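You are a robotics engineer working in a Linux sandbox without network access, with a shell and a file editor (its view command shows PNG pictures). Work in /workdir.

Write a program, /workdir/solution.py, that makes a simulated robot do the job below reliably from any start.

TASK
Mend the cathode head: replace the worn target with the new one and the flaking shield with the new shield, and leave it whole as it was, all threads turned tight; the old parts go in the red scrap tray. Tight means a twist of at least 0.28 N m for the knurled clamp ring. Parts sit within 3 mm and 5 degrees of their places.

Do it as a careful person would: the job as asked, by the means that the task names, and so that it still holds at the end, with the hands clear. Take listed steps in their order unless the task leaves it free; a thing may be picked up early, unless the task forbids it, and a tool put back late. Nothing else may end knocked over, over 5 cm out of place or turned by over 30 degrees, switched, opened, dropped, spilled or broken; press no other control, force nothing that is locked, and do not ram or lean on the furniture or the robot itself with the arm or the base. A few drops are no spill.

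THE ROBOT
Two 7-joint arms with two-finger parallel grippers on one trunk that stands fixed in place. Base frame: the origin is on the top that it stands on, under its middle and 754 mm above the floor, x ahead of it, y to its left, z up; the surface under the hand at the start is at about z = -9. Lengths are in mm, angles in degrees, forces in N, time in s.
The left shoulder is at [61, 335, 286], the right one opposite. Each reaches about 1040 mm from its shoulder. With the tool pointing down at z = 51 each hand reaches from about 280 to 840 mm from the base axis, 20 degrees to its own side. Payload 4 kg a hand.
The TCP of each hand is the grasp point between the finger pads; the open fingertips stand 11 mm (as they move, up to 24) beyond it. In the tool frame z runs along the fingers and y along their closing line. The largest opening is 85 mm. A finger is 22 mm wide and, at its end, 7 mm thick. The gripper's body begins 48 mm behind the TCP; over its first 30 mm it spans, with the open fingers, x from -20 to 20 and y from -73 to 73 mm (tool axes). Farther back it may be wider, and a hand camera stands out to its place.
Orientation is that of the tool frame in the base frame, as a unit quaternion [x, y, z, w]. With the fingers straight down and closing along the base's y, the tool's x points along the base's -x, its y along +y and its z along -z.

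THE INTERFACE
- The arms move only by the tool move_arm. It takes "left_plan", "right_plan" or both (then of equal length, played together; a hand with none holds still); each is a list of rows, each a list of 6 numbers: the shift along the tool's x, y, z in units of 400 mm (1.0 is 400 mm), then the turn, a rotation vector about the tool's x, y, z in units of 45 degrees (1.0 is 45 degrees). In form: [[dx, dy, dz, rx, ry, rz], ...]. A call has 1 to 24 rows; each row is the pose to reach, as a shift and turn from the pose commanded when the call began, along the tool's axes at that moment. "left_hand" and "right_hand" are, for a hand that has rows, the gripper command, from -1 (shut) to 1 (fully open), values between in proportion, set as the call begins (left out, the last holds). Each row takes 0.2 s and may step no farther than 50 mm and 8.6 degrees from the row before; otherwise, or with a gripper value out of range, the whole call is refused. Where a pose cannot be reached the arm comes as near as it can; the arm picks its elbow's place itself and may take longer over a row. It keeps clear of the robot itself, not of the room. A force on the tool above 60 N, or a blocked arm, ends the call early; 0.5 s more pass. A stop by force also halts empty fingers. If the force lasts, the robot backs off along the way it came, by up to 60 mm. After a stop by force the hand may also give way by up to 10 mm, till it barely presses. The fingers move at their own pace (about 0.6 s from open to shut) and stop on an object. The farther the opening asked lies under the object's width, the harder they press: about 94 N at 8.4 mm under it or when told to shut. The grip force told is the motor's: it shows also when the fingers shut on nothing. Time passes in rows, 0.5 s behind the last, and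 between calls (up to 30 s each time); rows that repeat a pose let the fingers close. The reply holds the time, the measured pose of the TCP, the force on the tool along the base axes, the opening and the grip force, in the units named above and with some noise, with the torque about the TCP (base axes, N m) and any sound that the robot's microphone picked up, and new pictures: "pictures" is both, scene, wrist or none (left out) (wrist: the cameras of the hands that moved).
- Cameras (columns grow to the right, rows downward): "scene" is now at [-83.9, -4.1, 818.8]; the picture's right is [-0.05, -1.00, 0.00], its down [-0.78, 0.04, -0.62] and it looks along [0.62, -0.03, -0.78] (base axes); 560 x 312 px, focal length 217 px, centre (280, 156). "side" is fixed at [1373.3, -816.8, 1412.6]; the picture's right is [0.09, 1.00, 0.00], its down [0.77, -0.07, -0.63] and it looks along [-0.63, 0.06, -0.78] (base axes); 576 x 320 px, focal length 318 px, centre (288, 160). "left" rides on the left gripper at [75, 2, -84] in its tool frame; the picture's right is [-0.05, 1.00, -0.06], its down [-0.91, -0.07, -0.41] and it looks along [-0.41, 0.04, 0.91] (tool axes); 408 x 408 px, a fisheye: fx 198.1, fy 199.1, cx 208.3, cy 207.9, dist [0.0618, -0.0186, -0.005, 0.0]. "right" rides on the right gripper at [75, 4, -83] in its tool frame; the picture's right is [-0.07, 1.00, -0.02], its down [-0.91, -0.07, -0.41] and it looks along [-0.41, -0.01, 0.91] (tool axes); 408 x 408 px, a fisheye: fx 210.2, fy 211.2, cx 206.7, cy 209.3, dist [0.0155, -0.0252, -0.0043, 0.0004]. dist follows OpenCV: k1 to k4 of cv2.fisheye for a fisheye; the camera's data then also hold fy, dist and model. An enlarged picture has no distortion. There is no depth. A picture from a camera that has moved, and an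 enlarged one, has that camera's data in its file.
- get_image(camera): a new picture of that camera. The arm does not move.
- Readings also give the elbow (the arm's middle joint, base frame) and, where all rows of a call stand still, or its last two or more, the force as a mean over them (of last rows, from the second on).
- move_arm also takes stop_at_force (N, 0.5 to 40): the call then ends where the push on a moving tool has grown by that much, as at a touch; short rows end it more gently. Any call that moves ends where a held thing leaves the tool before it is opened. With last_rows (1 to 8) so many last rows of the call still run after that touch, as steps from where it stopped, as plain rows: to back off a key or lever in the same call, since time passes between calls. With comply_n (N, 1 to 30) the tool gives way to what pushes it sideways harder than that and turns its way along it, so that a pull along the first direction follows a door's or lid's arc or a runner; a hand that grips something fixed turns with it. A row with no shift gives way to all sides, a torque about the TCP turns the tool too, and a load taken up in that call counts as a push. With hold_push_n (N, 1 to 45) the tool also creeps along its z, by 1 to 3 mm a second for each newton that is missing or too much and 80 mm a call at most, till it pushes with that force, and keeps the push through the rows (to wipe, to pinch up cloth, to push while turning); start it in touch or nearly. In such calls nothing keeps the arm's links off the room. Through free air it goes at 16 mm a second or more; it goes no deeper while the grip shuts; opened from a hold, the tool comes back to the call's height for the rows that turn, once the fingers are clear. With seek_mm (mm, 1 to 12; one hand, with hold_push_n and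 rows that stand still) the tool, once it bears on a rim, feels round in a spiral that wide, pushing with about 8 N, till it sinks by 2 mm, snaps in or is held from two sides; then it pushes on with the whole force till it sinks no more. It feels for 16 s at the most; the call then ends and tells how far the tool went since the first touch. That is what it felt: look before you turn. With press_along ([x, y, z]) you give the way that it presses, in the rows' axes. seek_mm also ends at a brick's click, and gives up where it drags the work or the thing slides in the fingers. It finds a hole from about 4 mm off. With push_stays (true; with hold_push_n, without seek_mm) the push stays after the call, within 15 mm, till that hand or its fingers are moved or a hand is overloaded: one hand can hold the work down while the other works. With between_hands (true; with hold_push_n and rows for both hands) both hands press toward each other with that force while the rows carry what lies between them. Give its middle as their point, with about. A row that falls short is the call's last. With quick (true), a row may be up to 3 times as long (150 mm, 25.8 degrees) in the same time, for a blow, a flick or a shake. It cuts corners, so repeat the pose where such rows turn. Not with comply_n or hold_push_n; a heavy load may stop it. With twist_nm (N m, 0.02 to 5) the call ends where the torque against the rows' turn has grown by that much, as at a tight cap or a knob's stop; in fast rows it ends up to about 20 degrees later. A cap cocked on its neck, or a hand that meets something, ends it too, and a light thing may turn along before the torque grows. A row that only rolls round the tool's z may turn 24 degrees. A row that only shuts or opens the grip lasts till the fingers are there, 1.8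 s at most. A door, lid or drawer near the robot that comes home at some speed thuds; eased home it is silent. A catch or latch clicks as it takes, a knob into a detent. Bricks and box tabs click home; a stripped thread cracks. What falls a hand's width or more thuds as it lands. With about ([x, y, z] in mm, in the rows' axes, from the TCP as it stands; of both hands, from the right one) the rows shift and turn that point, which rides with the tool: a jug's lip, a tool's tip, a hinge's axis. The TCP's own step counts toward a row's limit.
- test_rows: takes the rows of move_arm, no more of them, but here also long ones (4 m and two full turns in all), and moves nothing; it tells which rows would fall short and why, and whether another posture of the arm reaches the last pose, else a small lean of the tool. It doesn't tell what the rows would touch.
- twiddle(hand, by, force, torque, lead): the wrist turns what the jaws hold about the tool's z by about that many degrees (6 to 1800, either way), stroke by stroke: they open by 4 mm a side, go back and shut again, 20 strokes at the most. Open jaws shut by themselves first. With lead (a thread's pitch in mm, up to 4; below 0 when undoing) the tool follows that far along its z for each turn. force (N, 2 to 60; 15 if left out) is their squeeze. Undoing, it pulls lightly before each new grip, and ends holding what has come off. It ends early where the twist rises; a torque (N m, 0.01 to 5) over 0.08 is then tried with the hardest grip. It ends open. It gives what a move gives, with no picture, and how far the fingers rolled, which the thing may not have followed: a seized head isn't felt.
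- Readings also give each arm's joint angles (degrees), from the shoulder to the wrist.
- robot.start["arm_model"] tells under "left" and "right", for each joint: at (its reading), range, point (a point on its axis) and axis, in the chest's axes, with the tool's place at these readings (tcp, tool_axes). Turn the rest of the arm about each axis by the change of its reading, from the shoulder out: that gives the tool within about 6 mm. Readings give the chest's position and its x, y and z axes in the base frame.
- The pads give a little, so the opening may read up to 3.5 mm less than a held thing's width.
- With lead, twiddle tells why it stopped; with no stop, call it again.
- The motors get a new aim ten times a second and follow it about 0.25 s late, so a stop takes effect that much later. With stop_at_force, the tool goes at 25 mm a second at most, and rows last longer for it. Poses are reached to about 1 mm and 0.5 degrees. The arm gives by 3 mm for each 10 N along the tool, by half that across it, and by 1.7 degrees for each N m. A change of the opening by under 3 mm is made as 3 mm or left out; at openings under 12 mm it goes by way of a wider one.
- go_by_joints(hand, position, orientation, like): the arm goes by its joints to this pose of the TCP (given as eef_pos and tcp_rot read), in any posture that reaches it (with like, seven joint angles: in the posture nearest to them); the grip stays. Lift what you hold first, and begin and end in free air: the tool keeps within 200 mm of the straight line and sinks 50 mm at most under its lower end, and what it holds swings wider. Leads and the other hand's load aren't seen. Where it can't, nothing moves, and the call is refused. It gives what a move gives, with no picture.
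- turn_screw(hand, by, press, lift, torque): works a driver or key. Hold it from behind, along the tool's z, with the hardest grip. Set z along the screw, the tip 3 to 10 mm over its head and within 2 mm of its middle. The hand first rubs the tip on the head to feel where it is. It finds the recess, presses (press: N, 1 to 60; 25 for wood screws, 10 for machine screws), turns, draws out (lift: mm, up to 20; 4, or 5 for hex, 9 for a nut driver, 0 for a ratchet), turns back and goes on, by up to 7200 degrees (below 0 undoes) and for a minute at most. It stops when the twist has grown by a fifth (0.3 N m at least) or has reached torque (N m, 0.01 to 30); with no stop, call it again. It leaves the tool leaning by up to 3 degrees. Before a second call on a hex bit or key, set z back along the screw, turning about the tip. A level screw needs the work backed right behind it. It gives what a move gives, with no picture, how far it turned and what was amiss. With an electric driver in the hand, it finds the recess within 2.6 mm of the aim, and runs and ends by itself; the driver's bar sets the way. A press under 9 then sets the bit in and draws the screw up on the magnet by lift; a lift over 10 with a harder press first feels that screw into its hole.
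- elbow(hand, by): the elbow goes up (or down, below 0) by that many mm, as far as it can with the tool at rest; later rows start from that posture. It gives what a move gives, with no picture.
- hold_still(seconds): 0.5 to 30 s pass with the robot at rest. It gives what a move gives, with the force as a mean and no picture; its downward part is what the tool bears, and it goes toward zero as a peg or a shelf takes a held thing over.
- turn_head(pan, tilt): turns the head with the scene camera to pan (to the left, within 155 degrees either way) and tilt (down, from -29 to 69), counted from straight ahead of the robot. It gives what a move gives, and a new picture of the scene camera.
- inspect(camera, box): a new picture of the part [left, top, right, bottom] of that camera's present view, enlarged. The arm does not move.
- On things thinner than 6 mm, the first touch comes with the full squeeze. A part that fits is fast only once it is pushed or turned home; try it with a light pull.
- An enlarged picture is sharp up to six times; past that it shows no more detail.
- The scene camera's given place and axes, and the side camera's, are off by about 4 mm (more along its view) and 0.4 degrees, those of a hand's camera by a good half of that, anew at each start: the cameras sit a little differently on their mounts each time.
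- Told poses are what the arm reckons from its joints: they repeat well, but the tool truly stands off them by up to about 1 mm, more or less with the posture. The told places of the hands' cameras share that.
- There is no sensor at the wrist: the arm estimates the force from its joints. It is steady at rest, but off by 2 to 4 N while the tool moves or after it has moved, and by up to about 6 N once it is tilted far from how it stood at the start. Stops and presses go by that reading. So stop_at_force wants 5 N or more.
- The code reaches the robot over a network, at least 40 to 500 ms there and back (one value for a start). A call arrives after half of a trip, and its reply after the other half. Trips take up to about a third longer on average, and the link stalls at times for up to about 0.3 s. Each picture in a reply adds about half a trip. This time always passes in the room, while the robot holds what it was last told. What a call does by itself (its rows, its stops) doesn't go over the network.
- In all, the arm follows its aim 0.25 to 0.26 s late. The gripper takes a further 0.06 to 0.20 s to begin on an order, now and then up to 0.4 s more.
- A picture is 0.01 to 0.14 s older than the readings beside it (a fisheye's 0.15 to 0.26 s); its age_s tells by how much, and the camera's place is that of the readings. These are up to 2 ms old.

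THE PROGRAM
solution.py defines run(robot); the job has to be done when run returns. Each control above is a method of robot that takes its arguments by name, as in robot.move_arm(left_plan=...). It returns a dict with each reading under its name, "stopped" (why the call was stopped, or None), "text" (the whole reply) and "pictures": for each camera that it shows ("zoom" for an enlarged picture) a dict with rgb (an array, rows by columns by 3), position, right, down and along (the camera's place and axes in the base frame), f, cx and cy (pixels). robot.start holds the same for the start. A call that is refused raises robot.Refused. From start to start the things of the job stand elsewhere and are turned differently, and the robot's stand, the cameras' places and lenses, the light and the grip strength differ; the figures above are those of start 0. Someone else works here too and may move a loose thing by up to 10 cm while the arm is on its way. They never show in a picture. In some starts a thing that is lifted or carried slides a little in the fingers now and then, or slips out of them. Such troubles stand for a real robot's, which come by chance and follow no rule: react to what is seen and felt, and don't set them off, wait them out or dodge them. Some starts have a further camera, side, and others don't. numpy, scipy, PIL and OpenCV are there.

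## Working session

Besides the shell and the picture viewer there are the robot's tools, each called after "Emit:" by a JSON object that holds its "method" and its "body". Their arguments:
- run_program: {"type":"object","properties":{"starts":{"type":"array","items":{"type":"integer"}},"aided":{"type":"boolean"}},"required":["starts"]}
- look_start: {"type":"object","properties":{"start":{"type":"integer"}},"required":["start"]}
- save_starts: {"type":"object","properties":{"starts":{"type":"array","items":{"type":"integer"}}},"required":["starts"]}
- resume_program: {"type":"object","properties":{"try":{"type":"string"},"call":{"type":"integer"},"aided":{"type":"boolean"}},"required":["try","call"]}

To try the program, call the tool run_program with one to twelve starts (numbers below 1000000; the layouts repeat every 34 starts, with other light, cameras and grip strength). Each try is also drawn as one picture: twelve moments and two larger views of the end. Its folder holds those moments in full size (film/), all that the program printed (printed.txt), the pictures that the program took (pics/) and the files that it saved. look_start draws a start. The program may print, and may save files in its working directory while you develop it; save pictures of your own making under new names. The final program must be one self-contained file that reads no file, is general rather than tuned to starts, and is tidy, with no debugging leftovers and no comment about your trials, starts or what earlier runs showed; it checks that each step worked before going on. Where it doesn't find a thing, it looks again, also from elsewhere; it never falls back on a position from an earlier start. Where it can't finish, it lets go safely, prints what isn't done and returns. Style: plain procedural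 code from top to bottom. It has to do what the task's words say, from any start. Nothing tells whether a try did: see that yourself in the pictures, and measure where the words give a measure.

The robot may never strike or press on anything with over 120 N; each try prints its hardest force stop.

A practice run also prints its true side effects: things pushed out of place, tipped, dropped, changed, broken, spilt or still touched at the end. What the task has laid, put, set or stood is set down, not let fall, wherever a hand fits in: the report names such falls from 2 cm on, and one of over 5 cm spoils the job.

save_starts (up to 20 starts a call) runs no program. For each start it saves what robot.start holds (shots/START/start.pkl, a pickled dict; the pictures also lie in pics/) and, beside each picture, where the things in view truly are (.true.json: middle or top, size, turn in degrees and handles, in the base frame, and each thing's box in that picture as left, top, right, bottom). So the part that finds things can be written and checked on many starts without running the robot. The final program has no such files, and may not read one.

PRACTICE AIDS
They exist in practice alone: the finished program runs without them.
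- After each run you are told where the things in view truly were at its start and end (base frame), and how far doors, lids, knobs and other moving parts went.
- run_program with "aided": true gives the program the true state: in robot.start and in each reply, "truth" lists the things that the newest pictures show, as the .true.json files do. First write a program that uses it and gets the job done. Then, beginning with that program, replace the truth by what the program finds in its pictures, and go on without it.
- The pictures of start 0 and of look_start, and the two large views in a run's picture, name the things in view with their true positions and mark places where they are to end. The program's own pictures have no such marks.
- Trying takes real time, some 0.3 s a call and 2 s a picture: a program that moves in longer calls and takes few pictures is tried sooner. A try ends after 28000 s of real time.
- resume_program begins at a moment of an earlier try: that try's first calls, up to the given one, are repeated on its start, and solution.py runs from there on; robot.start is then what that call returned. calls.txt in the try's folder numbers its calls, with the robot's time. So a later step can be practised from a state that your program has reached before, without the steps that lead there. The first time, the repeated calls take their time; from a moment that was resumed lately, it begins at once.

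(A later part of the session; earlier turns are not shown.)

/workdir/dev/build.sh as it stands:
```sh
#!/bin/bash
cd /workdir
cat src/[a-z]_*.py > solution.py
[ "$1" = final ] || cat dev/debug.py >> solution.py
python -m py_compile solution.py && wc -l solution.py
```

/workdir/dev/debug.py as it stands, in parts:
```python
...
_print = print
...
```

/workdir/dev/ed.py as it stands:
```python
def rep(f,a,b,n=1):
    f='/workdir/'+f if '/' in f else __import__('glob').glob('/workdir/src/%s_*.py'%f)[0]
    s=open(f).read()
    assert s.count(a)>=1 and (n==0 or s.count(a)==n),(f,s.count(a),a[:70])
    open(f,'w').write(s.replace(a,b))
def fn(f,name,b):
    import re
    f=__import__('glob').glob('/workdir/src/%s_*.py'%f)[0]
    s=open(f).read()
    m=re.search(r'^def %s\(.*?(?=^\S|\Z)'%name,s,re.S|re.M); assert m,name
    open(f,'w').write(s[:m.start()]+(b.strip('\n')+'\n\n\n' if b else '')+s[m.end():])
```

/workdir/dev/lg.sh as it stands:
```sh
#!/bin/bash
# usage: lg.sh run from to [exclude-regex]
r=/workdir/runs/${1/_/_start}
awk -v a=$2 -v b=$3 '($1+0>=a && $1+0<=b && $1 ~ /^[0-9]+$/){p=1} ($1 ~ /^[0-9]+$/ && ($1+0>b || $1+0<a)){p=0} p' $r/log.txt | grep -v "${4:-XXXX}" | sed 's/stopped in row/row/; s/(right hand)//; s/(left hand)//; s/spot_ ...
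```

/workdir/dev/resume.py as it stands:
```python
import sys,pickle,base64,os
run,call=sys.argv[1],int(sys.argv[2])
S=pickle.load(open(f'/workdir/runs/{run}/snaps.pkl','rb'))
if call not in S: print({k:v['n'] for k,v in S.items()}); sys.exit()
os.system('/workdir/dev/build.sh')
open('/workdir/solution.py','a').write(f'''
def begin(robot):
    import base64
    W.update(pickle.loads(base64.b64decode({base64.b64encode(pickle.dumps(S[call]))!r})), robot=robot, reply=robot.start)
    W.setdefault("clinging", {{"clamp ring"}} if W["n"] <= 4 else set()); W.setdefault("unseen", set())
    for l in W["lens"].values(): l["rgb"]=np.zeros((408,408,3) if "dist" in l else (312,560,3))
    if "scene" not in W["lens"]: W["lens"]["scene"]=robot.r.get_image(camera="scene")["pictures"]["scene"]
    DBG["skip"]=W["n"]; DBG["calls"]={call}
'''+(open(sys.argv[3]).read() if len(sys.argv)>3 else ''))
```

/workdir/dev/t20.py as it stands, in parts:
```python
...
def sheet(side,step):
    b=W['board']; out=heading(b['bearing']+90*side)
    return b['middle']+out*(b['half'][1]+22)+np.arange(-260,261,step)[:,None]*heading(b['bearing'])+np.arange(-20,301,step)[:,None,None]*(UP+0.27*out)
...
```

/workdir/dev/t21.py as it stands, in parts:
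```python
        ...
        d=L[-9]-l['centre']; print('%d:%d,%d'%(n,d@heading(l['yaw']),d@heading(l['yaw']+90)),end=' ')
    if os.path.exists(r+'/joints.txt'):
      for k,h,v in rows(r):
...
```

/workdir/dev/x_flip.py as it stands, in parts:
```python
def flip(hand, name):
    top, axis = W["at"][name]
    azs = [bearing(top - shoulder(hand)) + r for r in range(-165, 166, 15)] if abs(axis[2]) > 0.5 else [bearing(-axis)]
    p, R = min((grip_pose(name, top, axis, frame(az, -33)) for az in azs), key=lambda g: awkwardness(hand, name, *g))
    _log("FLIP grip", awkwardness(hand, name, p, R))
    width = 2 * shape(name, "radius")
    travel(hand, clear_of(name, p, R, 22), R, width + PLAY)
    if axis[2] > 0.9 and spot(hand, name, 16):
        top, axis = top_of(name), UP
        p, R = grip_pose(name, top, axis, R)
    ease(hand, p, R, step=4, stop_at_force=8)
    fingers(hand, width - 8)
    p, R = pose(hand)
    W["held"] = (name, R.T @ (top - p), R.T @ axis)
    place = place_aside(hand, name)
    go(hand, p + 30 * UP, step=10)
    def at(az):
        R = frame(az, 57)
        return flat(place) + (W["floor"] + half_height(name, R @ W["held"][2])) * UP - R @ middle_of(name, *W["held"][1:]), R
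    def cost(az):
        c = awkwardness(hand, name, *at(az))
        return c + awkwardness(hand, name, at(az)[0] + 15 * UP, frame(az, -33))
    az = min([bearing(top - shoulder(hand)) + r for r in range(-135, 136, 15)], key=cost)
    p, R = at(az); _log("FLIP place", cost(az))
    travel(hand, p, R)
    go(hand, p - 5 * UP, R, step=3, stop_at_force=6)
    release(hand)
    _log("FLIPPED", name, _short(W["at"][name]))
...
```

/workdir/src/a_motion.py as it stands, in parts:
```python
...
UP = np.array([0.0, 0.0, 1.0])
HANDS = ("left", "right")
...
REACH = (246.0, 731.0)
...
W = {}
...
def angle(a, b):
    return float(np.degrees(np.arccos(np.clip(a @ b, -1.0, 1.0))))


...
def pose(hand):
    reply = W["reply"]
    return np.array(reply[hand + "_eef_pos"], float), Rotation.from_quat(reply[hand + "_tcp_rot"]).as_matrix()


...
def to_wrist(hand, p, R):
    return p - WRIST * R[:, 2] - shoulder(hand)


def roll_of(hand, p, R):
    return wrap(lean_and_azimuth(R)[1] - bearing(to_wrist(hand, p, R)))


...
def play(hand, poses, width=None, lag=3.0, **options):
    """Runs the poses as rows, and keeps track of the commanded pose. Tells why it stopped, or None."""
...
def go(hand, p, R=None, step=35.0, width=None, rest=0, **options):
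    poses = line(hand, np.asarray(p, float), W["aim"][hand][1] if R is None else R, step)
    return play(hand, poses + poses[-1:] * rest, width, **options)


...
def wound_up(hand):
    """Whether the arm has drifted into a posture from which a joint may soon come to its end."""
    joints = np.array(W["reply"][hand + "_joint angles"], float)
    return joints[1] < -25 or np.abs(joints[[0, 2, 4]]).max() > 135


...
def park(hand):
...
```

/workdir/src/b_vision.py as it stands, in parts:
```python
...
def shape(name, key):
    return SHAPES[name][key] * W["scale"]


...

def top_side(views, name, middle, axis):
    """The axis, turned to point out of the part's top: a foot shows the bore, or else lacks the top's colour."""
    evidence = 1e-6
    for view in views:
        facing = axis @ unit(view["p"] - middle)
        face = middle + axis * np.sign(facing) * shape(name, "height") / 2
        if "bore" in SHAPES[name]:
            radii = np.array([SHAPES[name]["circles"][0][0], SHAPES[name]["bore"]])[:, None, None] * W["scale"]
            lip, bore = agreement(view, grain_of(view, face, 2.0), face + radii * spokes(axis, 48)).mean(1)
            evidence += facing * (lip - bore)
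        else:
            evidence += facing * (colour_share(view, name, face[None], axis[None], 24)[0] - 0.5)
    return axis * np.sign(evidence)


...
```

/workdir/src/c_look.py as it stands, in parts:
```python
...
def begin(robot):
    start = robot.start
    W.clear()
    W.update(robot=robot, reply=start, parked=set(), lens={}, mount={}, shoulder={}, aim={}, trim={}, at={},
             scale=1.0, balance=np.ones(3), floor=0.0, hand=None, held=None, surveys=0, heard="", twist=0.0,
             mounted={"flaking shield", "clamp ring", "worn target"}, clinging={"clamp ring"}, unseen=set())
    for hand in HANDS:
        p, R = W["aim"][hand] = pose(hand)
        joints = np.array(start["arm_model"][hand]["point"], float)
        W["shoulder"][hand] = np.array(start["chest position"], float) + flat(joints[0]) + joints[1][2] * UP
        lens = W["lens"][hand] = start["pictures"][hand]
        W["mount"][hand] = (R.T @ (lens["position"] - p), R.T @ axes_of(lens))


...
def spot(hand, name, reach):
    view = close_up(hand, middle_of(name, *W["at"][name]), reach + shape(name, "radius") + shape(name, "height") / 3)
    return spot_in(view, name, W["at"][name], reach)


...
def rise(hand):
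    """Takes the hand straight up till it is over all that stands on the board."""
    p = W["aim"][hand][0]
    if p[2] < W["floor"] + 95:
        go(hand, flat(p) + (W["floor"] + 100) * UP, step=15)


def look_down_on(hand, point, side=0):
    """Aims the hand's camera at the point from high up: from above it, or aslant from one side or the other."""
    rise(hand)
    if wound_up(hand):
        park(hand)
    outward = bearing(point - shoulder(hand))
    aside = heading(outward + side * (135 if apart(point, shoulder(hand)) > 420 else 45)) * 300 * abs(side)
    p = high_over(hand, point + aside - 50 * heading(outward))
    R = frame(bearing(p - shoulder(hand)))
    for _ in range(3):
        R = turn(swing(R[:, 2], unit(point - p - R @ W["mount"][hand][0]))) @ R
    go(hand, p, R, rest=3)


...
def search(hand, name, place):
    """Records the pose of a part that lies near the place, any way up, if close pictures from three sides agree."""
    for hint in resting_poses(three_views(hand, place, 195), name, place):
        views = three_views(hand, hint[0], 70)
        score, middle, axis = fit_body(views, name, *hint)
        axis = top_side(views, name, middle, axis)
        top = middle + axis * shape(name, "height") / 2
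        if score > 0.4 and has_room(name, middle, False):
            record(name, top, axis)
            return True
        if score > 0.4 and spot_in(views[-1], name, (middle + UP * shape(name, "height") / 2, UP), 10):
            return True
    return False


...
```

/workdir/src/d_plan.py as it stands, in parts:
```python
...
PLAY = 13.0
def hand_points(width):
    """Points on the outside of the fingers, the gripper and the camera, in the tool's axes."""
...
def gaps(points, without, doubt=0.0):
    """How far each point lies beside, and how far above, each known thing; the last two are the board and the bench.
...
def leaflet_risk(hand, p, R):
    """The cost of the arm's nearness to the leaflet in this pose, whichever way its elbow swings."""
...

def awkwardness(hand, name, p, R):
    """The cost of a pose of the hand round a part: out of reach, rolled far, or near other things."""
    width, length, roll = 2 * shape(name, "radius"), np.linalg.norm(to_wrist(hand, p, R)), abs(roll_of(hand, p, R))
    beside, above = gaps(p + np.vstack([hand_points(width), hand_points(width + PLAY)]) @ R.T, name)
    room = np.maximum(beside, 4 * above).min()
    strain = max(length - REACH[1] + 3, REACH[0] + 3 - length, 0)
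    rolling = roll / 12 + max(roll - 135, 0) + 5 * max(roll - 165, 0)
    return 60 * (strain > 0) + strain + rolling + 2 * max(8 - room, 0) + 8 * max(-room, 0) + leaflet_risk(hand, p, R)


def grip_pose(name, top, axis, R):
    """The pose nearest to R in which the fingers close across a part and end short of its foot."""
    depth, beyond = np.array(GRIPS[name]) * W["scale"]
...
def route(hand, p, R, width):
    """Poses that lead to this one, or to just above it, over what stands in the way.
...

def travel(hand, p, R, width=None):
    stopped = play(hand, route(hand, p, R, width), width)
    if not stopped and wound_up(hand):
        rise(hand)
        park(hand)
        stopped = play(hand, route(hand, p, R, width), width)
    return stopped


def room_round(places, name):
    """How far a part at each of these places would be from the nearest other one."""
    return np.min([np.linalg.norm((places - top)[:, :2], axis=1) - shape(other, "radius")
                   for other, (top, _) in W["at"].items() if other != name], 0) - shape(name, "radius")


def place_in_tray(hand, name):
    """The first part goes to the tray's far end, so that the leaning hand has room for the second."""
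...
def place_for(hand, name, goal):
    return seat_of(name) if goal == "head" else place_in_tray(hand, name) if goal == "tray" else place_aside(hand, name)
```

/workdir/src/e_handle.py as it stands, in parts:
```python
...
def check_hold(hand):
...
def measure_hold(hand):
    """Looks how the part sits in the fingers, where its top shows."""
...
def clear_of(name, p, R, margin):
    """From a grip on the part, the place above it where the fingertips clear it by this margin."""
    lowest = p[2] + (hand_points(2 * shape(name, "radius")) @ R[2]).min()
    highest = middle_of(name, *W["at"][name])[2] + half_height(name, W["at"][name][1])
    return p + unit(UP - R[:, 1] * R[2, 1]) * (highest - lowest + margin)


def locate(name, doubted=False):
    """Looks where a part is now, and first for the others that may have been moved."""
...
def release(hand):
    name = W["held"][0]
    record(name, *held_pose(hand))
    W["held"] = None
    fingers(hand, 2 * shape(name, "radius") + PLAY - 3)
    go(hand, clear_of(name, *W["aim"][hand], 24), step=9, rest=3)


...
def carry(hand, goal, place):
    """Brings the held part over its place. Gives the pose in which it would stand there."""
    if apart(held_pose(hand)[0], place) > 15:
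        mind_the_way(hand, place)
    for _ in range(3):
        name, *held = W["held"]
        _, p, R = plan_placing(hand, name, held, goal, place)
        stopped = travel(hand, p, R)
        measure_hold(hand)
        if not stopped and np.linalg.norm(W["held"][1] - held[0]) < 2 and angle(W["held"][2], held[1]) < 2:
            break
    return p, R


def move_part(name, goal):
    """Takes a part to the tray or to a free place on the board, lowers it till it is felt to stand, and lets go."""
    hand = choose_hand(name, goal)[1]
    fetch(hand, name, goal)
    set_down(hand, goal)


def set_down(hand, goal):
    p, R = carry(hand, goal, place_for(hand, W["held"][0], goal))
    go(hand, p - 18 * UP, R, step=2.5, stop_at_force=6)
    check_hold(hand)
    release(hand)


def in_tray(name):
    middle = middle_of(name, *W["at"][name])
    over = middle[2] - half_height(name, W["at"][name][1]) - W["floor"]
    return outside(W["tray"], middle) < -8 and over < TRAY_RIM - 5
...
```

View /workdir/dev/m.png

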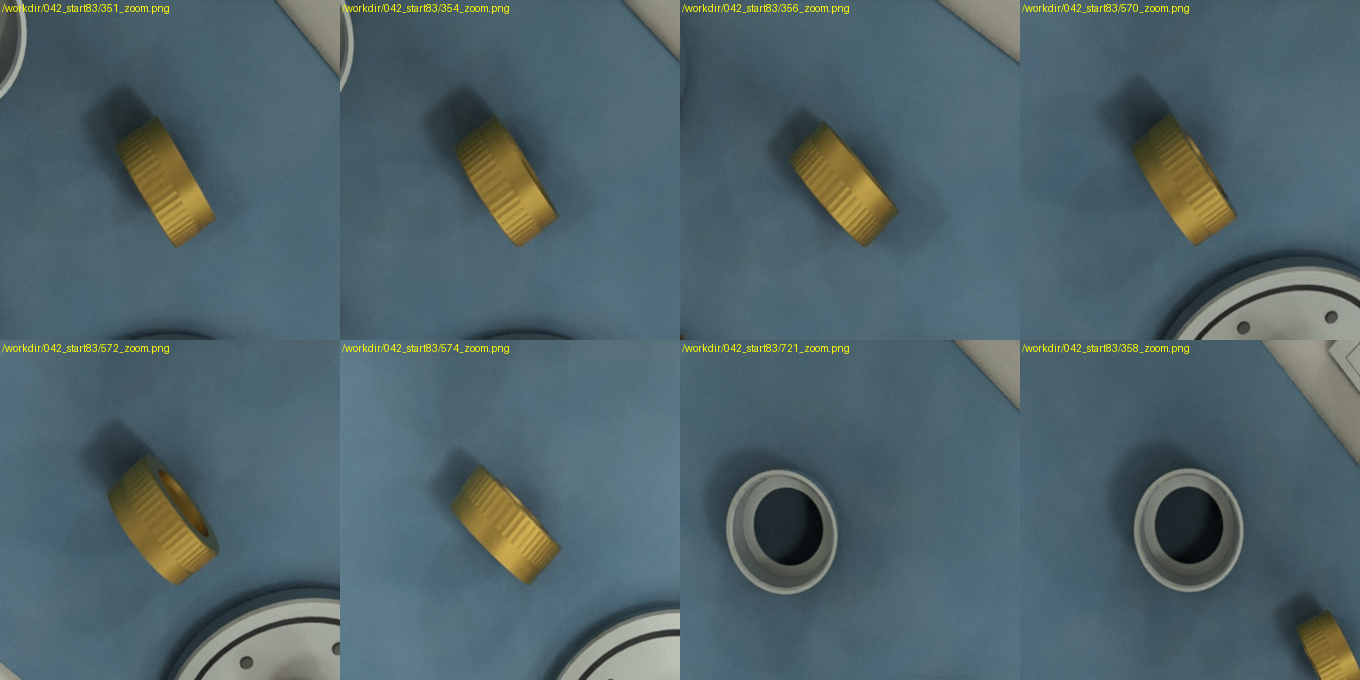

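```bash
cd /workdir && awk '($1>=304 && $1<=310)||($1>=342 && $1<=347)' runs/042_start83/joints.txt; cat > dev/x.py <<'E'
_begin2 = begin
def begin(robot):
    _begin2(robot)
    W["aim"]["right"] = pose("right")
    p, R = pose("right")
    _print(robot.r.test_rows(right_plan=[np.r_[R.T @ (-60 * UP) / 400, 0, 0, 0].tolist()])["text"][:900])
    go("right", p - 30 * UP, R); _print(W["reply"]["text"][:1500])
    raise SystemError
E
python dev/resume.py 042_start83 239 dev/x.py; grep -c SHORT runs/03[67]*/joints.txt | tr '\n' ' ' | sed 's/runs\///g; s/\/joints.txt//g'
```

```text
305 right [55.8, 37.1, 21.0, 46.1, 0.2, 117.4, 2.1] [403.0, -26.3, 379.0] [207.9, -122.1, 620.1] SHORT
307 right [47.1, 36.5, 10.6, 44.9, 2.7, 117.4, 0.0] [422.5, -43.1, 381.0] [235.1, -149.9, 622.9] SHORT
309 right [38.5, 10.0, 12.0, 82.3, -1.9, 92.7, 2.4] [377.0, -154.2, 379.8] [121.9, -288.0, 699.9] 
342 right [102.7, 44.7, 23.9, 140.8, 90.3, 36.8, -175.5] [328.4, -94.0, 95.9] [-0.0, -38.0, 582.9] SHORT
343 right [102.6, 44.7, 23.8, 140.8, 90.3, 36.8, -175.4] [328.6, -93.9, 95.9] [0.9, -38.1, 583.1] SHORT
345 right [107.9, 46.7, 31.0, 140.9, 90.7, 31.3, -175.8] [327.8, -93.7, 94.3] [-28.9, -35.1, 571.9] SHORT
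346 right [107.8, 46.6, 31.0, 140.9, 90.7, 31.3, -175.8] [327.9, -93.7, 94.3] [-28.2, -35.1, 571.7] SHORT
347 right [107.8, 46.6, 31.0, 140.9, 90.7, 31.3, -175.8] [327.9, -93.7, 94.3] [-28.2, -35.1, 571.7] 
1593 solution.py
036_start68:0 036_start69:0 036_start70:0 036_start71:0 036_start72:0 036_start73:0 036_start74:0 036_start75:0 036_start76:0 036_start77:0 036_start78:0 036_start79:0 037_start71:0 037_start77:0 037_start78:0 037_start80:0 037_start81:0 037_start82:0 037_start83:0 037_start84:0 037_start85:8 037_start86:0 037_start87:0 037_start88:0 
```

Emit:
{"method": "resume_program", "body": {"try": "042_start83", "call": 345}}

```text
start 83: the program ran to its end; ended at 814 s after 2 calls; force stops 0; side effects: none; picture: runs/043_start83/film.png
truly, at the start (base frame, mm): cathode head middle [306.0, -240.0, 26.0], turned -95.0 degrees; new target middle [308.0, -109.0, 10.0], turned -138.0 degrees; knurled clamp ring middle [306.0, -240.0, 48.0], turned 27.0 degrees; new shield middle [225.0, -124.0, 27.0], turned 157.0 degrees; worn target middle [306.0, -240.0, 50.0], turned -95.0 degrees; flaking shield middle [306.0, -240.0, 42.0], turned -95.0 degrees; scrap tray top [321.0, -411.0, 8.0], turned -80.0 degrees; red scrap tray middle [321.0, -411.0, 14.0], turned -80.0 degrees; sputter head kit board middle [358.0, -213.0, 0.0], turned -89.0 degrees; sputter leaflet middle [621.0, -214.0, 125.0], turned -88.0 degrees
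truly, at the end (base frame, mm): cathode head middle [305.0, -241.0, 26.0], turned -94.0 degrees; new target middle [398.0, -69.0, 10.0], turned 109.0 degrees; knurled clamp ring middle [422.0, -130.0, 30.0], turned -105.0 degrees; new shield middle [223.0, -124.0, 27.0], turned 157.0 degrees; worn target middle [291.0, -371.0, 14.0], turned -155.0 degrees; flaking shield middle [338.0, -444.0, 31.0], turned -139.0 degrees; scrap tray top [321.0, -411.0, 8.0], turned -80.0 degrees; sputter head kit board middle [358.0, -213.0, 0.0], turned -89.0 degrees; sputter leaflet middle [622.0, -214.0, 125.0], turned -89.0 degrees; red scrap tray middle [321.0, -411.0, 14.0], turned -80.0 degrees; blue lab t-shirt middle [286.0, 284.0, 40.0], its own corners (two of the hem, then the upper outer ends) [[297.0, 190.0, 0.0], [267.0, 294.0, -2.0], [417.0, 207.0, 8.0], [229.0, 213.0, -2.0]], the middle of its top edge [316.0, 395.0, 1.0], 12% lying open
right hand would fall short: row 1 (row 1: joint 7 at its end (1 is at the shoulder); short by 59.0 mm and 0.0 degrees; another posture of the arm reaches the last pose)
time_s: 813.7
left_eef_pos: [330.2, 519.5, 479.7]
left_tcp_rot: [0.953, 0.302, -0.001, 0.0]
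left_wrist_force: [1.1, -0.2, 1.2]
left_torque: [-0.14, 0.09, -0.08]
left_gripper_width: 85.1
left_grip_force: 0.0
left_joint angles: [-25.4, 3.5, 11.0, 71.2, -0.7, 105.5, 1.1]
left_elbow: [82.1, 346.1, 706.0]
right_eef_pos: [328.6, -93.7, 93.5]
right_tcp_rot: [0.893, 0.004, 0.445, 0.064]
right_wrist_force: [-1.0, -1.1, -1.4]
right_torque: [-0.06, -0.41, -0.04]
right_gripper_width: 33.6
right_grip_force: 0.1
right_joint angles: [104.9, 45.8, 27.0, 140.5, 89.9, 34.3, -175.1]
right_elbow: [-12.0, -35.0, 577.0]
right hand out of reach, approached as far as the arm can: row 1 (row 1: joint 7 at its end (1 is at the shoulder); short by 29.0 mm and 0.0 degrees)
right joints allow a turn about the tool's z of: [0.0, -350.0]
chest position: [-0.1, 0.0, 285.8]
chest axes: [[1.0, 0.0, 0.0], [0.0, 1.0, 0.0], [0.0, 0.0, 1.0]]
head pan, tilt: [-8.0, 56.0]
Traceback (most recent call last):
  File "solution.py", line 1590, in run
    try: _run(_Robot(robot))
         ~~~~^^^^^^^^^^^^^^^
  File "solution.py", line 1487, in run
    begin(robot)
    ~~~~~^^^^^^^
  File "solution.py", line 1609, in begin
    raise SystemError
SystemError
```

```bash
cd /workdir && python - <<'E'
exec(open('dev/ed.py').read())
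rep('b','def top_side(views, name, middle, axis):','def top_side(views, name, middle, axis, expected):')
rep('b','    evidence = 1e-6\n','    evidence = 0.1 * axis @ expected\n')
rep('b','    return axis * np.sign(evidence)','    return axis if evidence > 0 else -axis')
rep('c','axis = top_side(views, name, middle, axis)','axis = top_side(views, name, middle, axis, W["at"].get(name, (place, UP))[1])')
rep('c','> 420 else 45))','> 420 else 105))')
rep('c','clinging={"clamp ring"}, unseen=set())','clinging={"clamp ring"}, unseen=set(),\n             barred={hand: [] for hand in HANDS})')
rep('dev/resume.py','W.setdefault("unseen", set())','W.setdefault("unseen", set()); W.setdefault("barred", dict(left=[], right=[]))')
fn('d','awkwardness','''
def awkwardness(hand, name, p, R):
    """The cost of a pose of the hand round a part: out of reach, rolled far, or near other things."""
    width, arm, roll = 2 * shape(name, "radius"), to_wrist(hand, p, R), abs(roll_of(hand, p, R))
    beside, above = gaps(p + np.vstack([hand_points(width), hand_points(width + PLAY)]) @ R.T, name)
    room = np.maximum(beside, 4 * above).min()
    strain = max(np.linalg.norm(arm) - REACH[1] + 3, REACH[0] + 3 - np.linalg.norm(arm), 0)
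    barred = sum(np.linalg.norm(arm - other) < 70 for other in W["barred"][hand])
    rolling = roll / 12 + max(roll - 135, 0) + 5 * max(roll - 165, 0)
    crowding = 2 * max(8 - room, 0) + 8 * max(-room, 0) + leaflet_risk(hand, p, R)
    return 60 * (strain > 0) + strain + 25 * barred + rolling + crowding
''')
fn('d','travel','''
def travel(hand, p, R, width=None):
    """Goes to this pose, or to just above it. Tells whether the hand got there; if not, such poses are shunned."""
    poses = route(hand, p, R, width)
    if not play(hand, poses, width) and wound_up(hand):
        rise(hand)
        park(hand)
        poses = route(hand, p, R, width)
        play(hand, poses, width)
    if W["held"]:
        check_hold(hand)
    arrived = np.linalg.norm(to_wrist(hand, *pose(hand)) - to_wrist(hand, *poses[-1])) < 15
    if not arrived:
        W["barred"][hand].append(to_wrist(hand, p, R))
    return arrived
''')
rep('e','''        travel(hand, clear_of(name, p, R, 22), R, width + PLAY)
        if angle(axis, UP) < 24 and not spot(hand, name, 16):
''','''        if not travel(hand, clear_of(name, p, R, 22), R, width + PLAY):
            locate(name)
        elif angle(axis, UP) < 24 and not spot(hand, name, 16):
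''')
rep('e','''        stopped = travel(hand, p, R)
        measure_hold(hand)
        if not stopped and''','''        arrived = travel(hand, p, R)
        measure_hold(hand)
        if arrived and''')
fn('e','set_down','''
def set_down(hand, goal):
    for _ in range(3):
        p, R = carry(hand, goal, place_for(hand, W["held"][0], goal))
        go(hand, p - 18 * UP, R, step=2.5, stop_at_force=6)
        check_hold(hand)
        if pose(hand)[0][2] < p[2] + 9:
            break
    release(hand)
''')
E
awk 'length>120{print FILENAME": "FNR}' src/*.py; (cat dev/x_flip.py; echo 'FLIPS=["new target","new target","clamp ring","new shield"]') > dev/x.py; python dev/resume.py 037_start80 145 dev/x.py
```

```text
src/c_look.py: 84
1607 solution.py
```

Emit:
{"method": "resume_program", "body": {"try": "037_start80", "call": 145, "aided": true}}

```text
start 80: the program ran to its end; ended at 1522 s after 404 calls; force stops 0; side effects: none; picture: runs/044_start80/film.png
truly, at the start (base frame, mm): cathode head middle [706.0, -94.0, 24.0], turned -33.0 degrees; new target middle [458.0, -232.0, 3.0], turned -176.0 degrees; knurled clamp ring middle [706.0, -94.0, 47.0], turned -33.0 degrees; new shield middle [660.0, -275.0, 23.0], turned -75.0 degrees; worn target middle [706.0, -94.0, 50.0], turned -33.0 degrees; flaking shield middle [706.0, -94.0, 40.0], turned -33.0 degrees; scrap tray top [882.0, -218.0, 5.0], turned 169.0 degrees; sputter leaflet middle [668.0, 155.0, 129.0], turned -14.0 degrees; blue lab t-shirt middle [204.0, -75.0, 37.0], its own corners (two of the hem, then the upper outer ends) [[297.0, -87.0, -3.0], [189.0, -91.0, -5.0], [310.0, 34.0, 5.0], [258.0, -148.0, -6.0]], the middle of its top edge [103.0, -19.0, -2.0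], 12% lying open; sputter head kit board middle [711.0, -129.0, -3.0], turned -13.0 degrees
truly, at the end (base frame, mm): cathode head middle [707.0, -94.0, 24.0], turned -33.0 degrees; new target middle [707.0, -94.0, 50.0], turned 136.0 degrees; knurled clamp ring middle [707.0, -94.0, 47.0], turned -74.0 degrees; new shield middle [707.0, -94.0, 40.0], turned -9.0 degrees; worn target middle [834.0, -229.0, 11.0], turned -90.0 degrees; flaking shield middle [918.0, -219.0, 29.0], turned -41.0 degrees; scrap tray top [882.0, -218.0, 5.0], turned 169.0 degrees
Trying again: the fingers met something on the way to the new target
The new parts are on and the old ones in the tray. The clamp ring bore 0.75 N m.
```

```bash
cd /workdir; sed -n 84p src/c_look.py; grep -c SHORT runs/044_start80/joints.txt; W=175 dev/lg.sh 044_80 0 900 | grep -B5 "Trying" | cut -c1-175; W=165 dev/lg.sh 044_80 0 900 | grep "search\|blocked\|heard: th" | sed 's/search \(\w*\) \(\w* \w*\) \[[^]]*\] -> True (\([0-9.]*\),[^)]*)/\2 \3/' | cut -c1-110
```

```text
        sheets.append((np.median(ink[100:300].reshape(10, 20).sum(1)), points[60::20, middle - 120:middle + 121:15].reshape(-1, 3)))
7
 225 567 plan_grip left new target board -> (114.83,[554.1 -41.77 25.05],R(az9,lean54.0)) 
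 225 567 plan_grip right new target board -> (110.28,[555.29 -45.16 25.05],R(az30,lean54.0)) 
 225 567 > fetch right new target board
 225 567 plan_grip right new target board -> (110.28,[555.29 -45.16 25.05],R(az30,lean54.0)) 
 233 596 move {'stop_at_f': '8'} [554.6, -45.9, 49.5] R(az30,lean51.1) F [-1.3, 0.7, 5.1] T -0.01 w 54.0 g 0.0 row 3 : FORCE
Trying again: the fingers met something on the way to the new target
 174 406 new target 0.75[562.79 -33.38 21.19][-0.91 -0.42 -0.01] q [0.93] TRUE [5
 225 567 new target 0.87[563.67 -40.29 6.82][-0. 0. -1.] q [] TRUE [563.0, -39.0] [1.0,
 253 670 clamp ring 0.79[556.26 -141.63 28.02][-0.94 -0.34 -0. ] q [] TRUE [555.
 274 745 new shield 0.75[467.89 -68.06 32.22][-0.98 -0.19 0. ] q [] TRUE [467.0, 
 291 813 new target 0.88[563.78 -40.2 6.85][0.01 0. -1. ] q [1.0] TRUE [563.0, -39.0
 319 910 new target 0.78[563.04 -42.07 21.5 ][-0.5 0.87 -0. ] q [] TRUE [562.0, -4
 371 1042 new shield 0.75[468.01 -68.14 32.76][-0.98 -0.2 0. ] q [0.97] TRUE [467.
 388 1111 clamp ring 0.79[556.46 -141.73 27.95][-0.94 -0.35 -0. ] q [0.97] TRUE 
 436 1240 new shield 0.75[468.11 -67.96 32.13][-0.98 -0.2 -0. ] q [0.88] TRUE [467.
 495 1420 new shield 0.75[467.9 -68.24 32.03][-0.98 -0.19 0. ] q [0.88] TRUE [467.0
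```

```bash
cd /workdir && python - <<'E'
exec(open('dev/ed.py').read())
rep('c','''        sheets.append((np.median(ink[100:300].reshape(10, 20).sum(1)), points[60::20, middle - 120:middle + 121:15].reshape(-1, 3)))
    return max(sheets, key=lambda sheet: sheet[0])[1]''','''        sheets.append((np.median(ink[100:300].reshape(10, 20).sum(1)), points[60::20, middle - 120:middle + 121:15]))
    return max(sheets, key=lambda sheet: sheet[0])[1].reshape(-1, 3)''')
E
awk 'length>120{print FILENAME": "FNR}' src/*.py; dev/build.sh final; python -m pyflakes solution.py 2>&1 | head; rm -rf old/src_045; cp -r src old/src_045
```

```text
1524 solution.py
python3.13: No module named pyflakes
```

Emit:
{"method": "run_program", "body": {"starts": [89,90,91,92,93,94,95,96,97,98,99,100]}}

```text
start 89: the program ran to its end; ended at 542 s after 266 calls; force stops 0; side effects: none; picture: runs/045_start89/film.png
truly, at the start (base frame, mm): cathode head middle [694.0, 159.0, 18.0], turned 40.0 degrees; new target middle [542.0, 10.0, 4.0], turned -87.0 degrees; knurled clamp ring middle [694.0, 159.0, 39.0], turned 148.0 degrees; new shield middle [651.0, -19.0, 17.0], turned 35.0 degrees; worn target middle [694.0, 159.0, 41.0], turned 40.0 degrees; flaking shield middle [694.0, 159.0, 33.0], turned 40.0 degrees; scrap tray top [878.0, 122.0, 3.0], turned -171.0 degrees; blue lab t-shirt middle [198.0, -10.0, 35.0], its own corners (two of the hem, then the upper outer ends) [[288.0, 15.0, -5.0], [191.0, -31.0, -7.0], [253.0, 132.0, 3.0], [276.0, -56.0, -8.0]], the middle of its top edge [83.0, 1.0, -4.0], 12% lying open
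truly, at the end (base frame, mm): cathode head middle [696.0, 159.0, 18.0], turned 40.0 degrees; new target middle [696.0, 159.0, 41.0], turned -68.0 degrees; knurled clamp ring middle [696.0, 159.0, 39.0], turned -156.0 degrees; new shield middle [696.0, 159.0, 33.0], turned 48.0 degrees; worn target middle [825.0, 138.0, 8.0], turned 26.0 degrees; flaking shield middle [922.0, 121.0, 24.0], turned 41.0 degrees; scrap tray top [879.0, 122.0, 3.0], turned -171.0 degrees
The new parts are on and the old ones in the tray. The clamp ring bore 0.76 N m.

start 90: the program ran to its end; ended at 560 s after 266 calls; force stops 0; side effects: none; picture: runs/045_start90/film.png
truly, at the start (base frame, mm): cathode head middle [716.0, 38.0, 30.0], turned 3.0 degrees; new target middle [614.0, -26.0, 13.0], turned -128.0 degrees; new shield middle [510.0, -87.0, 32.0], turned -53.0 degrees; worn target middle [716.0, 38.0, 56.0], turned 3.0 degrees; flaking shield middle [716.0, 38.0, 47.0], turned 3.0 degrees; scrap tray top [914.0, 26.0, 11.0], turned -168.0 degrees; sputter leaflet middle [679.0, 318.0, 125.0], turned 4.0 degrees; sputter head kit board middle [707.0, 60.0, 4.0], turned 3.0 degrees; blue lab t-shirt middle [195.0, -36.0, 43.0], its own corners (two of the hem, then the upper outer ends) [[288.0, -22.0, 3.0], [186.0, -56.0, 1.0], [267.0, 98.0, 11.0], [268.0, -91.0, 1.0]], the middle of its top edge [83.0, -12.0, 4.0], 12% lying open
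truly, at the end (base frame, mm): cathode head middle [718.0, 39.0, 30.0], turned 3.0 degrees; new target middle [718.0, 39.0, 56.0], turned -119.0 degrees; knurled clamp ring middle [718.0, 39.0, 54.0], turned -74.0 degrees; new shield middle [718.0, 39.0, 47.0], turned -34.0 degrees; worn target middle [874.0, 41.0, 17.0], turned -8.0 degrees; flaking shield middle [945.0, 18.0, 36.0], turned 7.0 degrees; scrap tray top [915.0, 26.0, 11.0], turned -168.0 degrees
The new parts are on and the old ones in the tray. The clamp ring bore 0.75 N m.

start 91: the program ran to its end; ended at 586 s after 290 calls; force stops 0; side effects: none; picture: runs/045_start91/film.png
truly, at the start (base frame, mm): cathode head middle [717.0, 50.0, 27.0], turned 0.0 degrees; new target middle [501.0, -38.0, 10.0], turned -18.0 degrees; knurled clamp ring middle [717.0, 50.0, 51.0], turned 0.0 degrees; new shield middle [624.0, -95.0, 29.0], turned 38.0 degrees; worn target middle [717.0, 50.0, 53.0], turned 0.0 degrees; flaking shield middle [717.0, 50.0, 44.0], turned 0.0 degrees; scrap tray top [936.0, 5.0, 8.0], turned 178.0 degrees; blue lab t-shirt middle [217.0, -21.0, 40.0], its own corners (two of the hem, then the upper outer ends) [[311.0, -11.0, 0.0], [207.0, -40.0, -2.0], [295.0, 109.0, 8.0], [288.0, -80.0, -2.0]], the middle of its top edge [106.0, 9.0, 1.0], 12% lying open; sputter leaflet middle [718.0, 311.0, 130.0], turned 1.0 degrees; sputter head kit board middle [723.0, 46.0, 1.0], turned 1.0 degrees
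truly, at the end (base frame, mm): cathode head middle [717.0, 50.0, 27.0], turned 0.0 degrees; new target middle [718.0, 50.0, 53.0], turned -1.0 degrees; knurled clamp ring middle [717.0, 50.0, 51.0], turned -37.0 degrees; new shield middle [717.0, 50.0, 44.0], turned 51.0 degrees; worn target middle [895.0, 28.0, 14.0], turned 49.0 degrees; flaking shield middle [967.0, 1.0, 32.0], turned -12.0 degrees; scrap tray top [936.0, 4.0, 8.0], turned 178.0 degrees
The new parts are on and the old ones in the tray. The clamp ring bore 0.87 N m.

start 92: the program ran to its end; ended at 757 s after 340 calls; force stops 0; side effects: none; picture: runs/045_start92/film.png
truly, at the start (base frame, mm): cathode head middle [672.0, -89.0, 22.0], turned -3.0 degrees; new target middle [484.0, -5.0, 5.0], turned 67.0 degrees; new shield middle [461.0, -186.0, 22.0], turned -4.0 degrees; worn target middle [672.0, -89.0, 48.0], turned -3.0 degrees; flaking shield middle [672.0, -89.0, 39.0], turned -3.0 degrees; scrap tray top [894.0, -123.0, 4.0], turned -103.0 degrees; sputter leaflet middle [708.0, 220.0, 132.0], turned -7.0 degrees; blue lab t-shirt middle [182.0, -52.0, 35.0], its own corners (two of the hem, then the upper outer ends) [[277.0, -55.0, -5.0], [170.0, -70.0, -7.0], [278.0, 66.0, 3.0], [244.0, -120.0, -7.0]], the middle of its top edge [76.0, -7.0, -4.0], 12% lying open; sputter head kit board middle [692.0, -55.0, -4.0], turned -7.0 degrees
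truly, at the end (base frame, mm): cathode head middle [672.0, -89.0, 22.0], turned -3.0 degrees; new target middle [672.0, -89.0, 48.0], turned 51.0 degrees; knurled clamp ring middle [672.0, -89.0, 46.0], turned -129.0 degrees; new shield middle [672.0, -89.0, 39.0], turned 13.0 degrees; worn target middle [861.0, -168.0, 10.0], turned 2.0 degrees; flaking shield middle [912.0, -88.0, 28.0], turned -9.0 degrees; scrap tray top [894.0, -123.0, 4.0], turned -103.0 degrees
Trying again: the clamp ring is not in the fingers
Trying again: the new shield is not in the fingers
The new parts are on and the old ones in the tray. The clamp ring bore 0.74 N m.

start 93: the program ran to its end; ended at 480 s after 258 calls; force stops 0; side effects: none; picture: runs/045_start93/film.png
truly, at the start (base frame, mm): cathode head middle [676.0, -93.0, 20.0], turned -5.0 degrees; new target middle [555.0, -136.0, 5.0], turned -88.0 degrees; new shield middle [453.0, -169.0, 21.0], turned 67.0 degrees; worn target middle [676.0, -93.0, 42.0], turned -5.0 degrees; flaking shield middle [676.0, -93.0, 34.0], turned -5.0 degrees; scrap tray top [865.0, -190.0, 4.0], turned 175.0 degrees; sputter leaflet middle [732.0, 153.0, 133.0], turned -11.0 degrees; blue lab t-shirt middle [171.0, -63.0, 36.0], its own corners (two of the hem, then the upper outer ends) [[265.0, -73.0, -4.0], [157.0, -79.0, -6.0], [276.0, 48.0, 4.0], [227.0, -135.0, -6.0]], the middle of its top edge [69.0, -9.0, -3.0], 12% lying open; sputter head kit board middle [679.0, -107.0, -4.0], turned -11.0 degrees
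truly, at the end (base frame, mm): cathode head middle [676.0, -93.0, 20.0], turned -5.0 degrees; new target middle [677.0, -93.0, 42.0], turned -89.0 degrees; knurled clamp ring middle [676.0, -93.0, 40.0], turned 132.0 degrees; new shield middle [676.0, -93.0, 34.0], turned 66.0 degrees; worn target middle [815.0, -209.0, 9.0], turned 13.0 degrees; flaking shield middle [904.0, -201.0, 25.0], turned -18.0 degrees; scrap tray top [866.0, -190.0, 4.0], turned 175.0 degrees
The new parts are on and the old ones in the tray. The clamp ring bore 0.77 N m.

start 94: the program ran to its end; ended at 614 s after 317 calls; force stops 0; side effects: none; picture: runs/045_start94/film.png
truly, at the start (base frame, mm): cathode head middle [410.0, -268.0, 28.0], turned -73.0 degrees; new target middle [260.0, -168.0, 13.0], turned -88.0 degrees; knurled clamp ring middle [410.0, -268.0, 49.0], turned -73.0 degrees; new shield middle [205.0, -122.0, 29.0], turned -59.0 degrees; worn target middle [410.0, -268.0, 51.0], turned -73.0 degrees; flaking shield middle [410.0, -268.0, 43.0], turned -73.0 degrees; scrap tray top [499.0, -480.0, 11.0], turned 120.0 degrees; sputter leaflet middle [645.0, -91.0, 139.0], turned -60.0 degrees; sputter head kit board middle [432.0, -254.0, 3.0], turned -60.0 degrees; red scrap tray middle [499.0, -480.0, 17.0], turned 120.0 degrees
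truly, at the end (base frame, mm): cathode head middle [408.0, -269.0, 28.0], turned -77.0 degrees; new target middle [408.0, -269.0, 51.0], turned -76.0 degrees; knurled clamp ring middle [408.0, -269.0, 49.0], turned 167.0 degrees; new shield middle [408.0, -269.0, 43.0], turned -104.0 degrees; worn target middle [453.0, -448.0, 16.0], turned -98.0 degrees; flaking shield middle [532.0, -511.0, 33.0], turned -33.0 degrees; scrap tray top [500.0, -480.0, 11.0], turned 120.0 degrees
Trying again: the flaking shield still holds on to the head
The new parts are on and the old ones in the tray. The clamp ring bore 0.79 N m.

start 95: the program ran to its end; ended at 500 s after 246 calls; force stops 0; side effects: none; picture: runs/045_start95/film.png
truly, at the start (base frame, mm): cathode head middle [686.0, 234.0, 20.0], turned 7.0 degrees; new target middle [662.0, 95.0, 6.0], turned -129.0 degrees; knurled clamp ring middle [686.0, 234.0, 41.0], turned -85.0 degrees; new shield middle [562.0, 18.0, 21.0], turned -178.0 degrees; worn target middle [686.0, 234.0, 43.0], turned 7.0 degrees; flaking shield middle [686.0, 234.0, 35.0], turned 7.0 degrees; scrap tray top [890.0, 192.0, 4.0], turned -177.0 degrees; sputter leaflet middle [622.0, 466.0, 129.0], turned 13.0 degrees; blue lab t-shirt middle [186.0, 16.0, 37.0], its own corners (two of the hem, then the upper outer ends) [[275.0, 46.0, -3.0], [180.0, -5.0, -5.0], [232.0, 160.0, 5.0], [267.0, -25.0, -6.0]], the middle of its top edge [71.0, 20.0, -2.0], 12% lying open; sputter head kit board middle [663.0, 196.0, -3.0], turned 14.0 degrees
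truly, at the end (base frame, mm): cathode head middle [688.0, 234.0, 20.0], turned 3.0 degrees; new target middle [688.0, 234.0, 43.0], turned -121.0 degrees; knurled clamp ring middle [688.0, 234.0, 41.0], turned 133.0 degrees; new shield middle [688.0, 234.0, 35.0], turned -155.0 degrees; worn target middle [850.0, 220.0, 10.0], turned 38.0 degrees; flaking shield middle [925.0, 175.0, 25.0], turned 6.0 degrees; scrap tray top [891.0, 192.0, 4.0], turned -178.0 degrees
The new parts are on and the old ones in the tray. The clamp ring bore 0.47 N m.

start 96: the program ran to its end; ended at 510 s after 255 calls; force stops 0; side effects: none; picture: runs/045_start96/film.png
truly, at the start (base frame, mm): cathode head middle [670.0, 171.0, 29.0], turned 25.0 degrees; new target middle [495.0, 10.0, 13.0], turned 112.0 degrees; new shield middle [603.0, 17.0, 30.0], turned 107.0 degrees; worn target middle [670.0, 171.0, 54.0], turned 25.0 degrees; flaking shield middle [670.0, 171.0, 45.0], turned 25.0 degrees; scrap tray top [904.0, 162.0, 12.0], turned -170.0 degrees; sputter leaflet middle [605.0, 422.0, 130.0], turned 12.0 degrees; sputter head kit board middle [668.0, 170.0, 4.0], turned 11.0 degrees; blue lab t-shirt middle [182.0, 15.0, 43.0], its own corners (two of the hem, then the upper outer ends) [[272.0, 41.0, 3.0], [175.0, -6.0, 1.0], [236.0, 157.0, 11.0], [261.0, -30.0, 1.0]], the middle of its top edge [67.0, 25.0, 4.0], 12% lying open
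truly, at the end (base frame, mm): cathode head middle [671.0, 172.0, 29.0], turned 25.0 degrees; new target middle [671.0, 171.0, 54.0], turned 134.0 degrees; knurled clamp ring middle [671.0, 172.0, 51.0], turned -174.0 degrees; new shield middle [671.0, 172.0, 45.0], turned 122.0 degrees; worn target middle [860.0, 181.0, 17.0], turned 76.0 degrees; flaking shield middle [937.0, 165.0, 35.0], turned 29.0 degrees; scrap tray top [904.0, 162.0, 12.0], turned -170.0 degrees
The new parts are on and the old ones in the tray. The clamp ring bore 0.55 N m.

start 97: the program ran to its end; ended at 588 s after 260 calls; force stops 0; side effects: none; picture: runs/045_start97/film.png
truly, at the start (base frame, mm): cathode head middle [726.0, -120.0, 23.0], turned -6.0 degrees; new target middle [471.0, -220.0, 6.0], turned -28.0 degrees; new shield middle [493.0, -137.0, 24.0], turned 40.0 degrees; worn target middle [726.0, -120.0, 49.0], turned -6.0 degrees; flaking shield middle [726.0, -120.0, 40.0], turned -6.0 degrees; scrap tray top [889.0, -234.0, 4.0], turned 54.0 degrees; sputter leaflet middle [779.0, 115.0, 130.0], turned -15.0 degrees; blue lab t-shirt middle [190.0, -76.0, 36.0], its own corners (two of the hem, then the upper outer ends) [[283.0, -90.0, -4.0], [176.0, -92.0, -6.0], [299.0, 30.0, 4.0], [243.0, -150.0, -7.0]], the middle of its top edge [91.0, -18.0, -3.0], 12% lying open; sputter head kit board middle [696.0, -142.0, -4.0], turned -14.0 degrees
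truly, at the end (base frame, mm): cathode head middle [728.0, -120.0, 23.0], turned -6.0 degrees; new target middle [728.0, -120.0, 49.0], turned -41.0 degrees; knurled clamp ring middle [728.0, -120.0, 46.0], turned 53.0 degrees; new shield middle [728.0, -120.0, 40.0], turned 34.0 degrees; worn target middle [849.0, -253.0, 10.0], turned -18.0 degrees; flaking shield middle [917.0, -215.0, 29.0], turned -16.0 degrees; scrap tray top [890.0, -233.0, 4.0], turned 54.0 degrees
The new parts are on and the old ones in the tray. The clamp ring bore 0.77 N m.

start 98: the program ran to its end; ended at 549 s after 269 calls; force stops 0; side effects: none; picture: runs/045_start98/film.png
truly, at the start (base frame, mm): cathode head middle [709.0, -39.0, 22.0], turned 34.0 degrees; new target middle [548.0, -109.0, 7.0], turned -4.0 degrees; new shield middle [479.0, -113.0, 23.0], turned 136.0 degrees; worn target middle [709.0, -39.0, 45.0], turned 34.0 degrees; flaking shield middle [709.0, -39.0, 36.0], turned 34.0 degrees; scrap tray top [928.0, -88.0, 6.0], turned 178.0 degrees; sputter leaflet middle [727.0, 235.0, 121.0], turned -3.0 degrees; blue lab t-shirt middle [203.0, -56.0, 38.0], its own corners (two of the hem, then the upper outer ends) [[297.0, -53.0, -2.0], [191.0, -74.0, -4.0], [291.0, 68.0, 6.0], [268.0, -120.0, -4.0]], the middle of its top edge [94.0, -17.0, -1.0], 12% lying open; sputter head kit board middle [712.0, -28.0, -2.0], turned -3.0 degrees
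truly, at the end (base frame, mm): cathode head middle [715.0, -39.0, 22.0], turned 10.0 degrees; new target middle [715.0, -39.0, 45.0], turned -27.0 degrees; knurled clamp ring middle [715.0, -39.0, 42.0], turned -28.0 degrees; new shield middle [715.0, -39.0, 36.0], turned 73.0 degrees; worn target middle [882.0, -110.0, 11.0], turned -21.0 degrees; flaking shield middle [968.0, -81.0, 27.0], turned 40.0 degrees; scrap tray top [928.0, -88.0, 6.0], turned 178.0 degrees
The new parts are on and the old ones in the tray. The clamp ring bore 0.59 N m.

start 99: the program ran to its end; ended at 582 s after 264 calls; force stops 0; side effects: none; picture: runs/045_start99/film.png
truly, at the start (base frame, mm): cathode head middle [713.0, 41.0, 24.0], turned 16.0 degrees; new target middle [462.0, 60.0, 8.0], turned -166.0 degrees; knurled clamp ring middle [713.0, 41.0, 46.0], turned 16.0 degrees; new shield middle [659.0, -73.0, 25.0], turned -58.0 degrees; worn target middle [713.0, 41.0, 49.0], turned 16.0 degrees; flaking shield middle [713.0, 41.0, 40.0], turned 16.0 degrees; scrap tray top [917.0, 42.0, 6.0], turned 177.0 degrees; blue lab t-shirt middle [200.0, -26.0, 39.0], its own corners (two of the hem, then the upper outer ends) [[292.0, -11.0, -2.0], [190.0, -46.0, -4.0], [270.0, 108.0, 7.0], [273.0, -81.0, -4.0]], the middle of its top edge [87.0, -3.0, 0.0], 12% lying open; sputter leaflet middle [679.0, 335.0, 130.0], turned 5.0 degrees; sputter head kit board middle [700.0, 71.0, -1.0], turned 5.0 degrees
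truly, at the end (base frame, mm): cathode head middle [714.0, 40.0, 24.0], turned 16.0 degrees; new target middle [715.0, 40.0, 49.0], turned -156.0 degrees; knurled clamp ring middle [714.0, 40.0, 46.0], turned 118.0 degrees; new shield middle [714.0, 40.0, 40.0], turned -48.0 degrees; worn target middle [875.0, 65.0, 12.0], turned 51.0 degrees; flaking shield middle [949.0, 43.0, 29.0], turned 22.0 degrees; scrap tray top [918.0, 42.0, 6.0], turned 177.0 degrees
The new parts are on and the old ones in the tray. The clamp ring bore 0.78 N m.

start 100: the program ran to its end; ended at 623 s after 287 calls; force stops 0; side effects: none; picture: runs/045_start100/film.png
truly, at the start (base frame, mm): cathode head middle [664.0, 95.0, 20.0], turned 18.0 degrees; new target middle [536.0, 33.0, 4.0], turned -156.0 degrees; knurled clamp ring middle [664.0, 95.0, 44.0], turned 18.0 degrees; new shield middle [476.0, -17.0, 22.0], turned -48.0 degrees; worn target middle [664.0, 95.0, 47.0], turned 18.0 degrees; flaking shield middle [664.0, 95.0, 37.0], turned 18.0 degrees; scrap tray top [885.0, 100.0, 2.0], turned -178.0 degrees; sputter leaflet middle [597.0, 376.0, 126.0], turned 8.0 degrees; sputter head kit board middle [678.0, 122.0, -6.0], turned 8.0 degrees; blue lab t-shirt middle [184.0, -2.0, 34.0], its own corners (two of the hem, then the upper outer ends) [[276.0, 18.0, -6.0], [176.0, -22.0, -8.0], [246.0, 136.0, 2.0], [260.0, -52.0, -9.0]], the middle of its top edge [70.0, 15.0, -5.0], 12% lying open
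truly, at the end (base frame, mm): cathode head middle [665.0, 95.0, 20.0], turned 17.0 degrees; new target middle [665.0, 95.0, 47.0], turned 170.0 degrees; knurled clamp ring middle [665.0, 95.0, 44.0], turned -16.0 degrees; new shield middle [665.0, 95.0, 37.0], turned -30.0 degrees; worn target middle [841.0, 118.0, 8.0], turned 70.0 degrees; flaking shield middle [917.0, 92.0, 26.0], turned 23.0 degrees; scrap tray top [886.0, 100.0, 2.0], turned -178.0 degrees
Trying again: the clamp ring is not in the fingers
The new parts are on and the old ones in the tray. The clamp ring bore 0.65 N m.
```

```bash
cd /workdir && dev/build.sh
```

```text
1607 solution.py
```

Emit:
{"method": "run_program", "body": {"starts": [98], "aided": true}}

```text
start 98: the program ran to its end; ended at 556 s after 273 calls; force stops 0; side effects: none; picture: runs/046_start98/film.png
truly, at the start (base frame, mm): cathode head middle [709.0, -39.0, 22.0], turned 34.0 degrees; new target middle [548.0, -109.0, 7.0], turned -4.0 degrees; new shield middle [479.0, -113.0, 23.0], turned 136.0 degrees; worn target middle [709.0, -39.0, 45.0], turned 34.0 degrees; flaking shield middle [709.0, -39.0, 36.0], turned 34.0 degrees; scrap tray top [928.0, -88.0, 6.0], turned 178.0 degrees; sputter leaflet middle [727.0, 235.0, 121.0], turned -3.0 degrees; blue lab t-shirt middle [203.0, -56.0, 38.0], its own corners (two of the hem, then the upper outer ends) [[297.0, -53.0, -2.0], [191.0, -74.0, -4.0], [291.0, 68.0, 6.0], [268.0, -120.0, -4.0]], the middle of its top edge [94.0, -17.0, -1.0], 12% lying open; sputter head kit board middle [712.0, -28.0, -2.0], turned -3.0 degrees
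truly, at the end (base frame, mm): cathode head middle [714.0, -49.0, 22.0], turned 8.0 degrees; new target middle [714.0, -48.0, 45.0], turned -29.0 degrees; knurled clamp ring middle [714.0, -49.0, 42.0], turned -29.0 degrees; new shield middle [714.0, -49.0, 36.0], turned 75.0 degrees; worn target middle [879.0, -106.0, 11.0], turned 56.0 degrees; flaking shield middle [968.0, -79.0, 27.0], turned 39.0 degrees; scrap tray top [928.0, -88.0, 6.0], turned 178.0 degrees
The new parts are on and the old ones in the tray. The clamp ring bore 0.54 N m.
```

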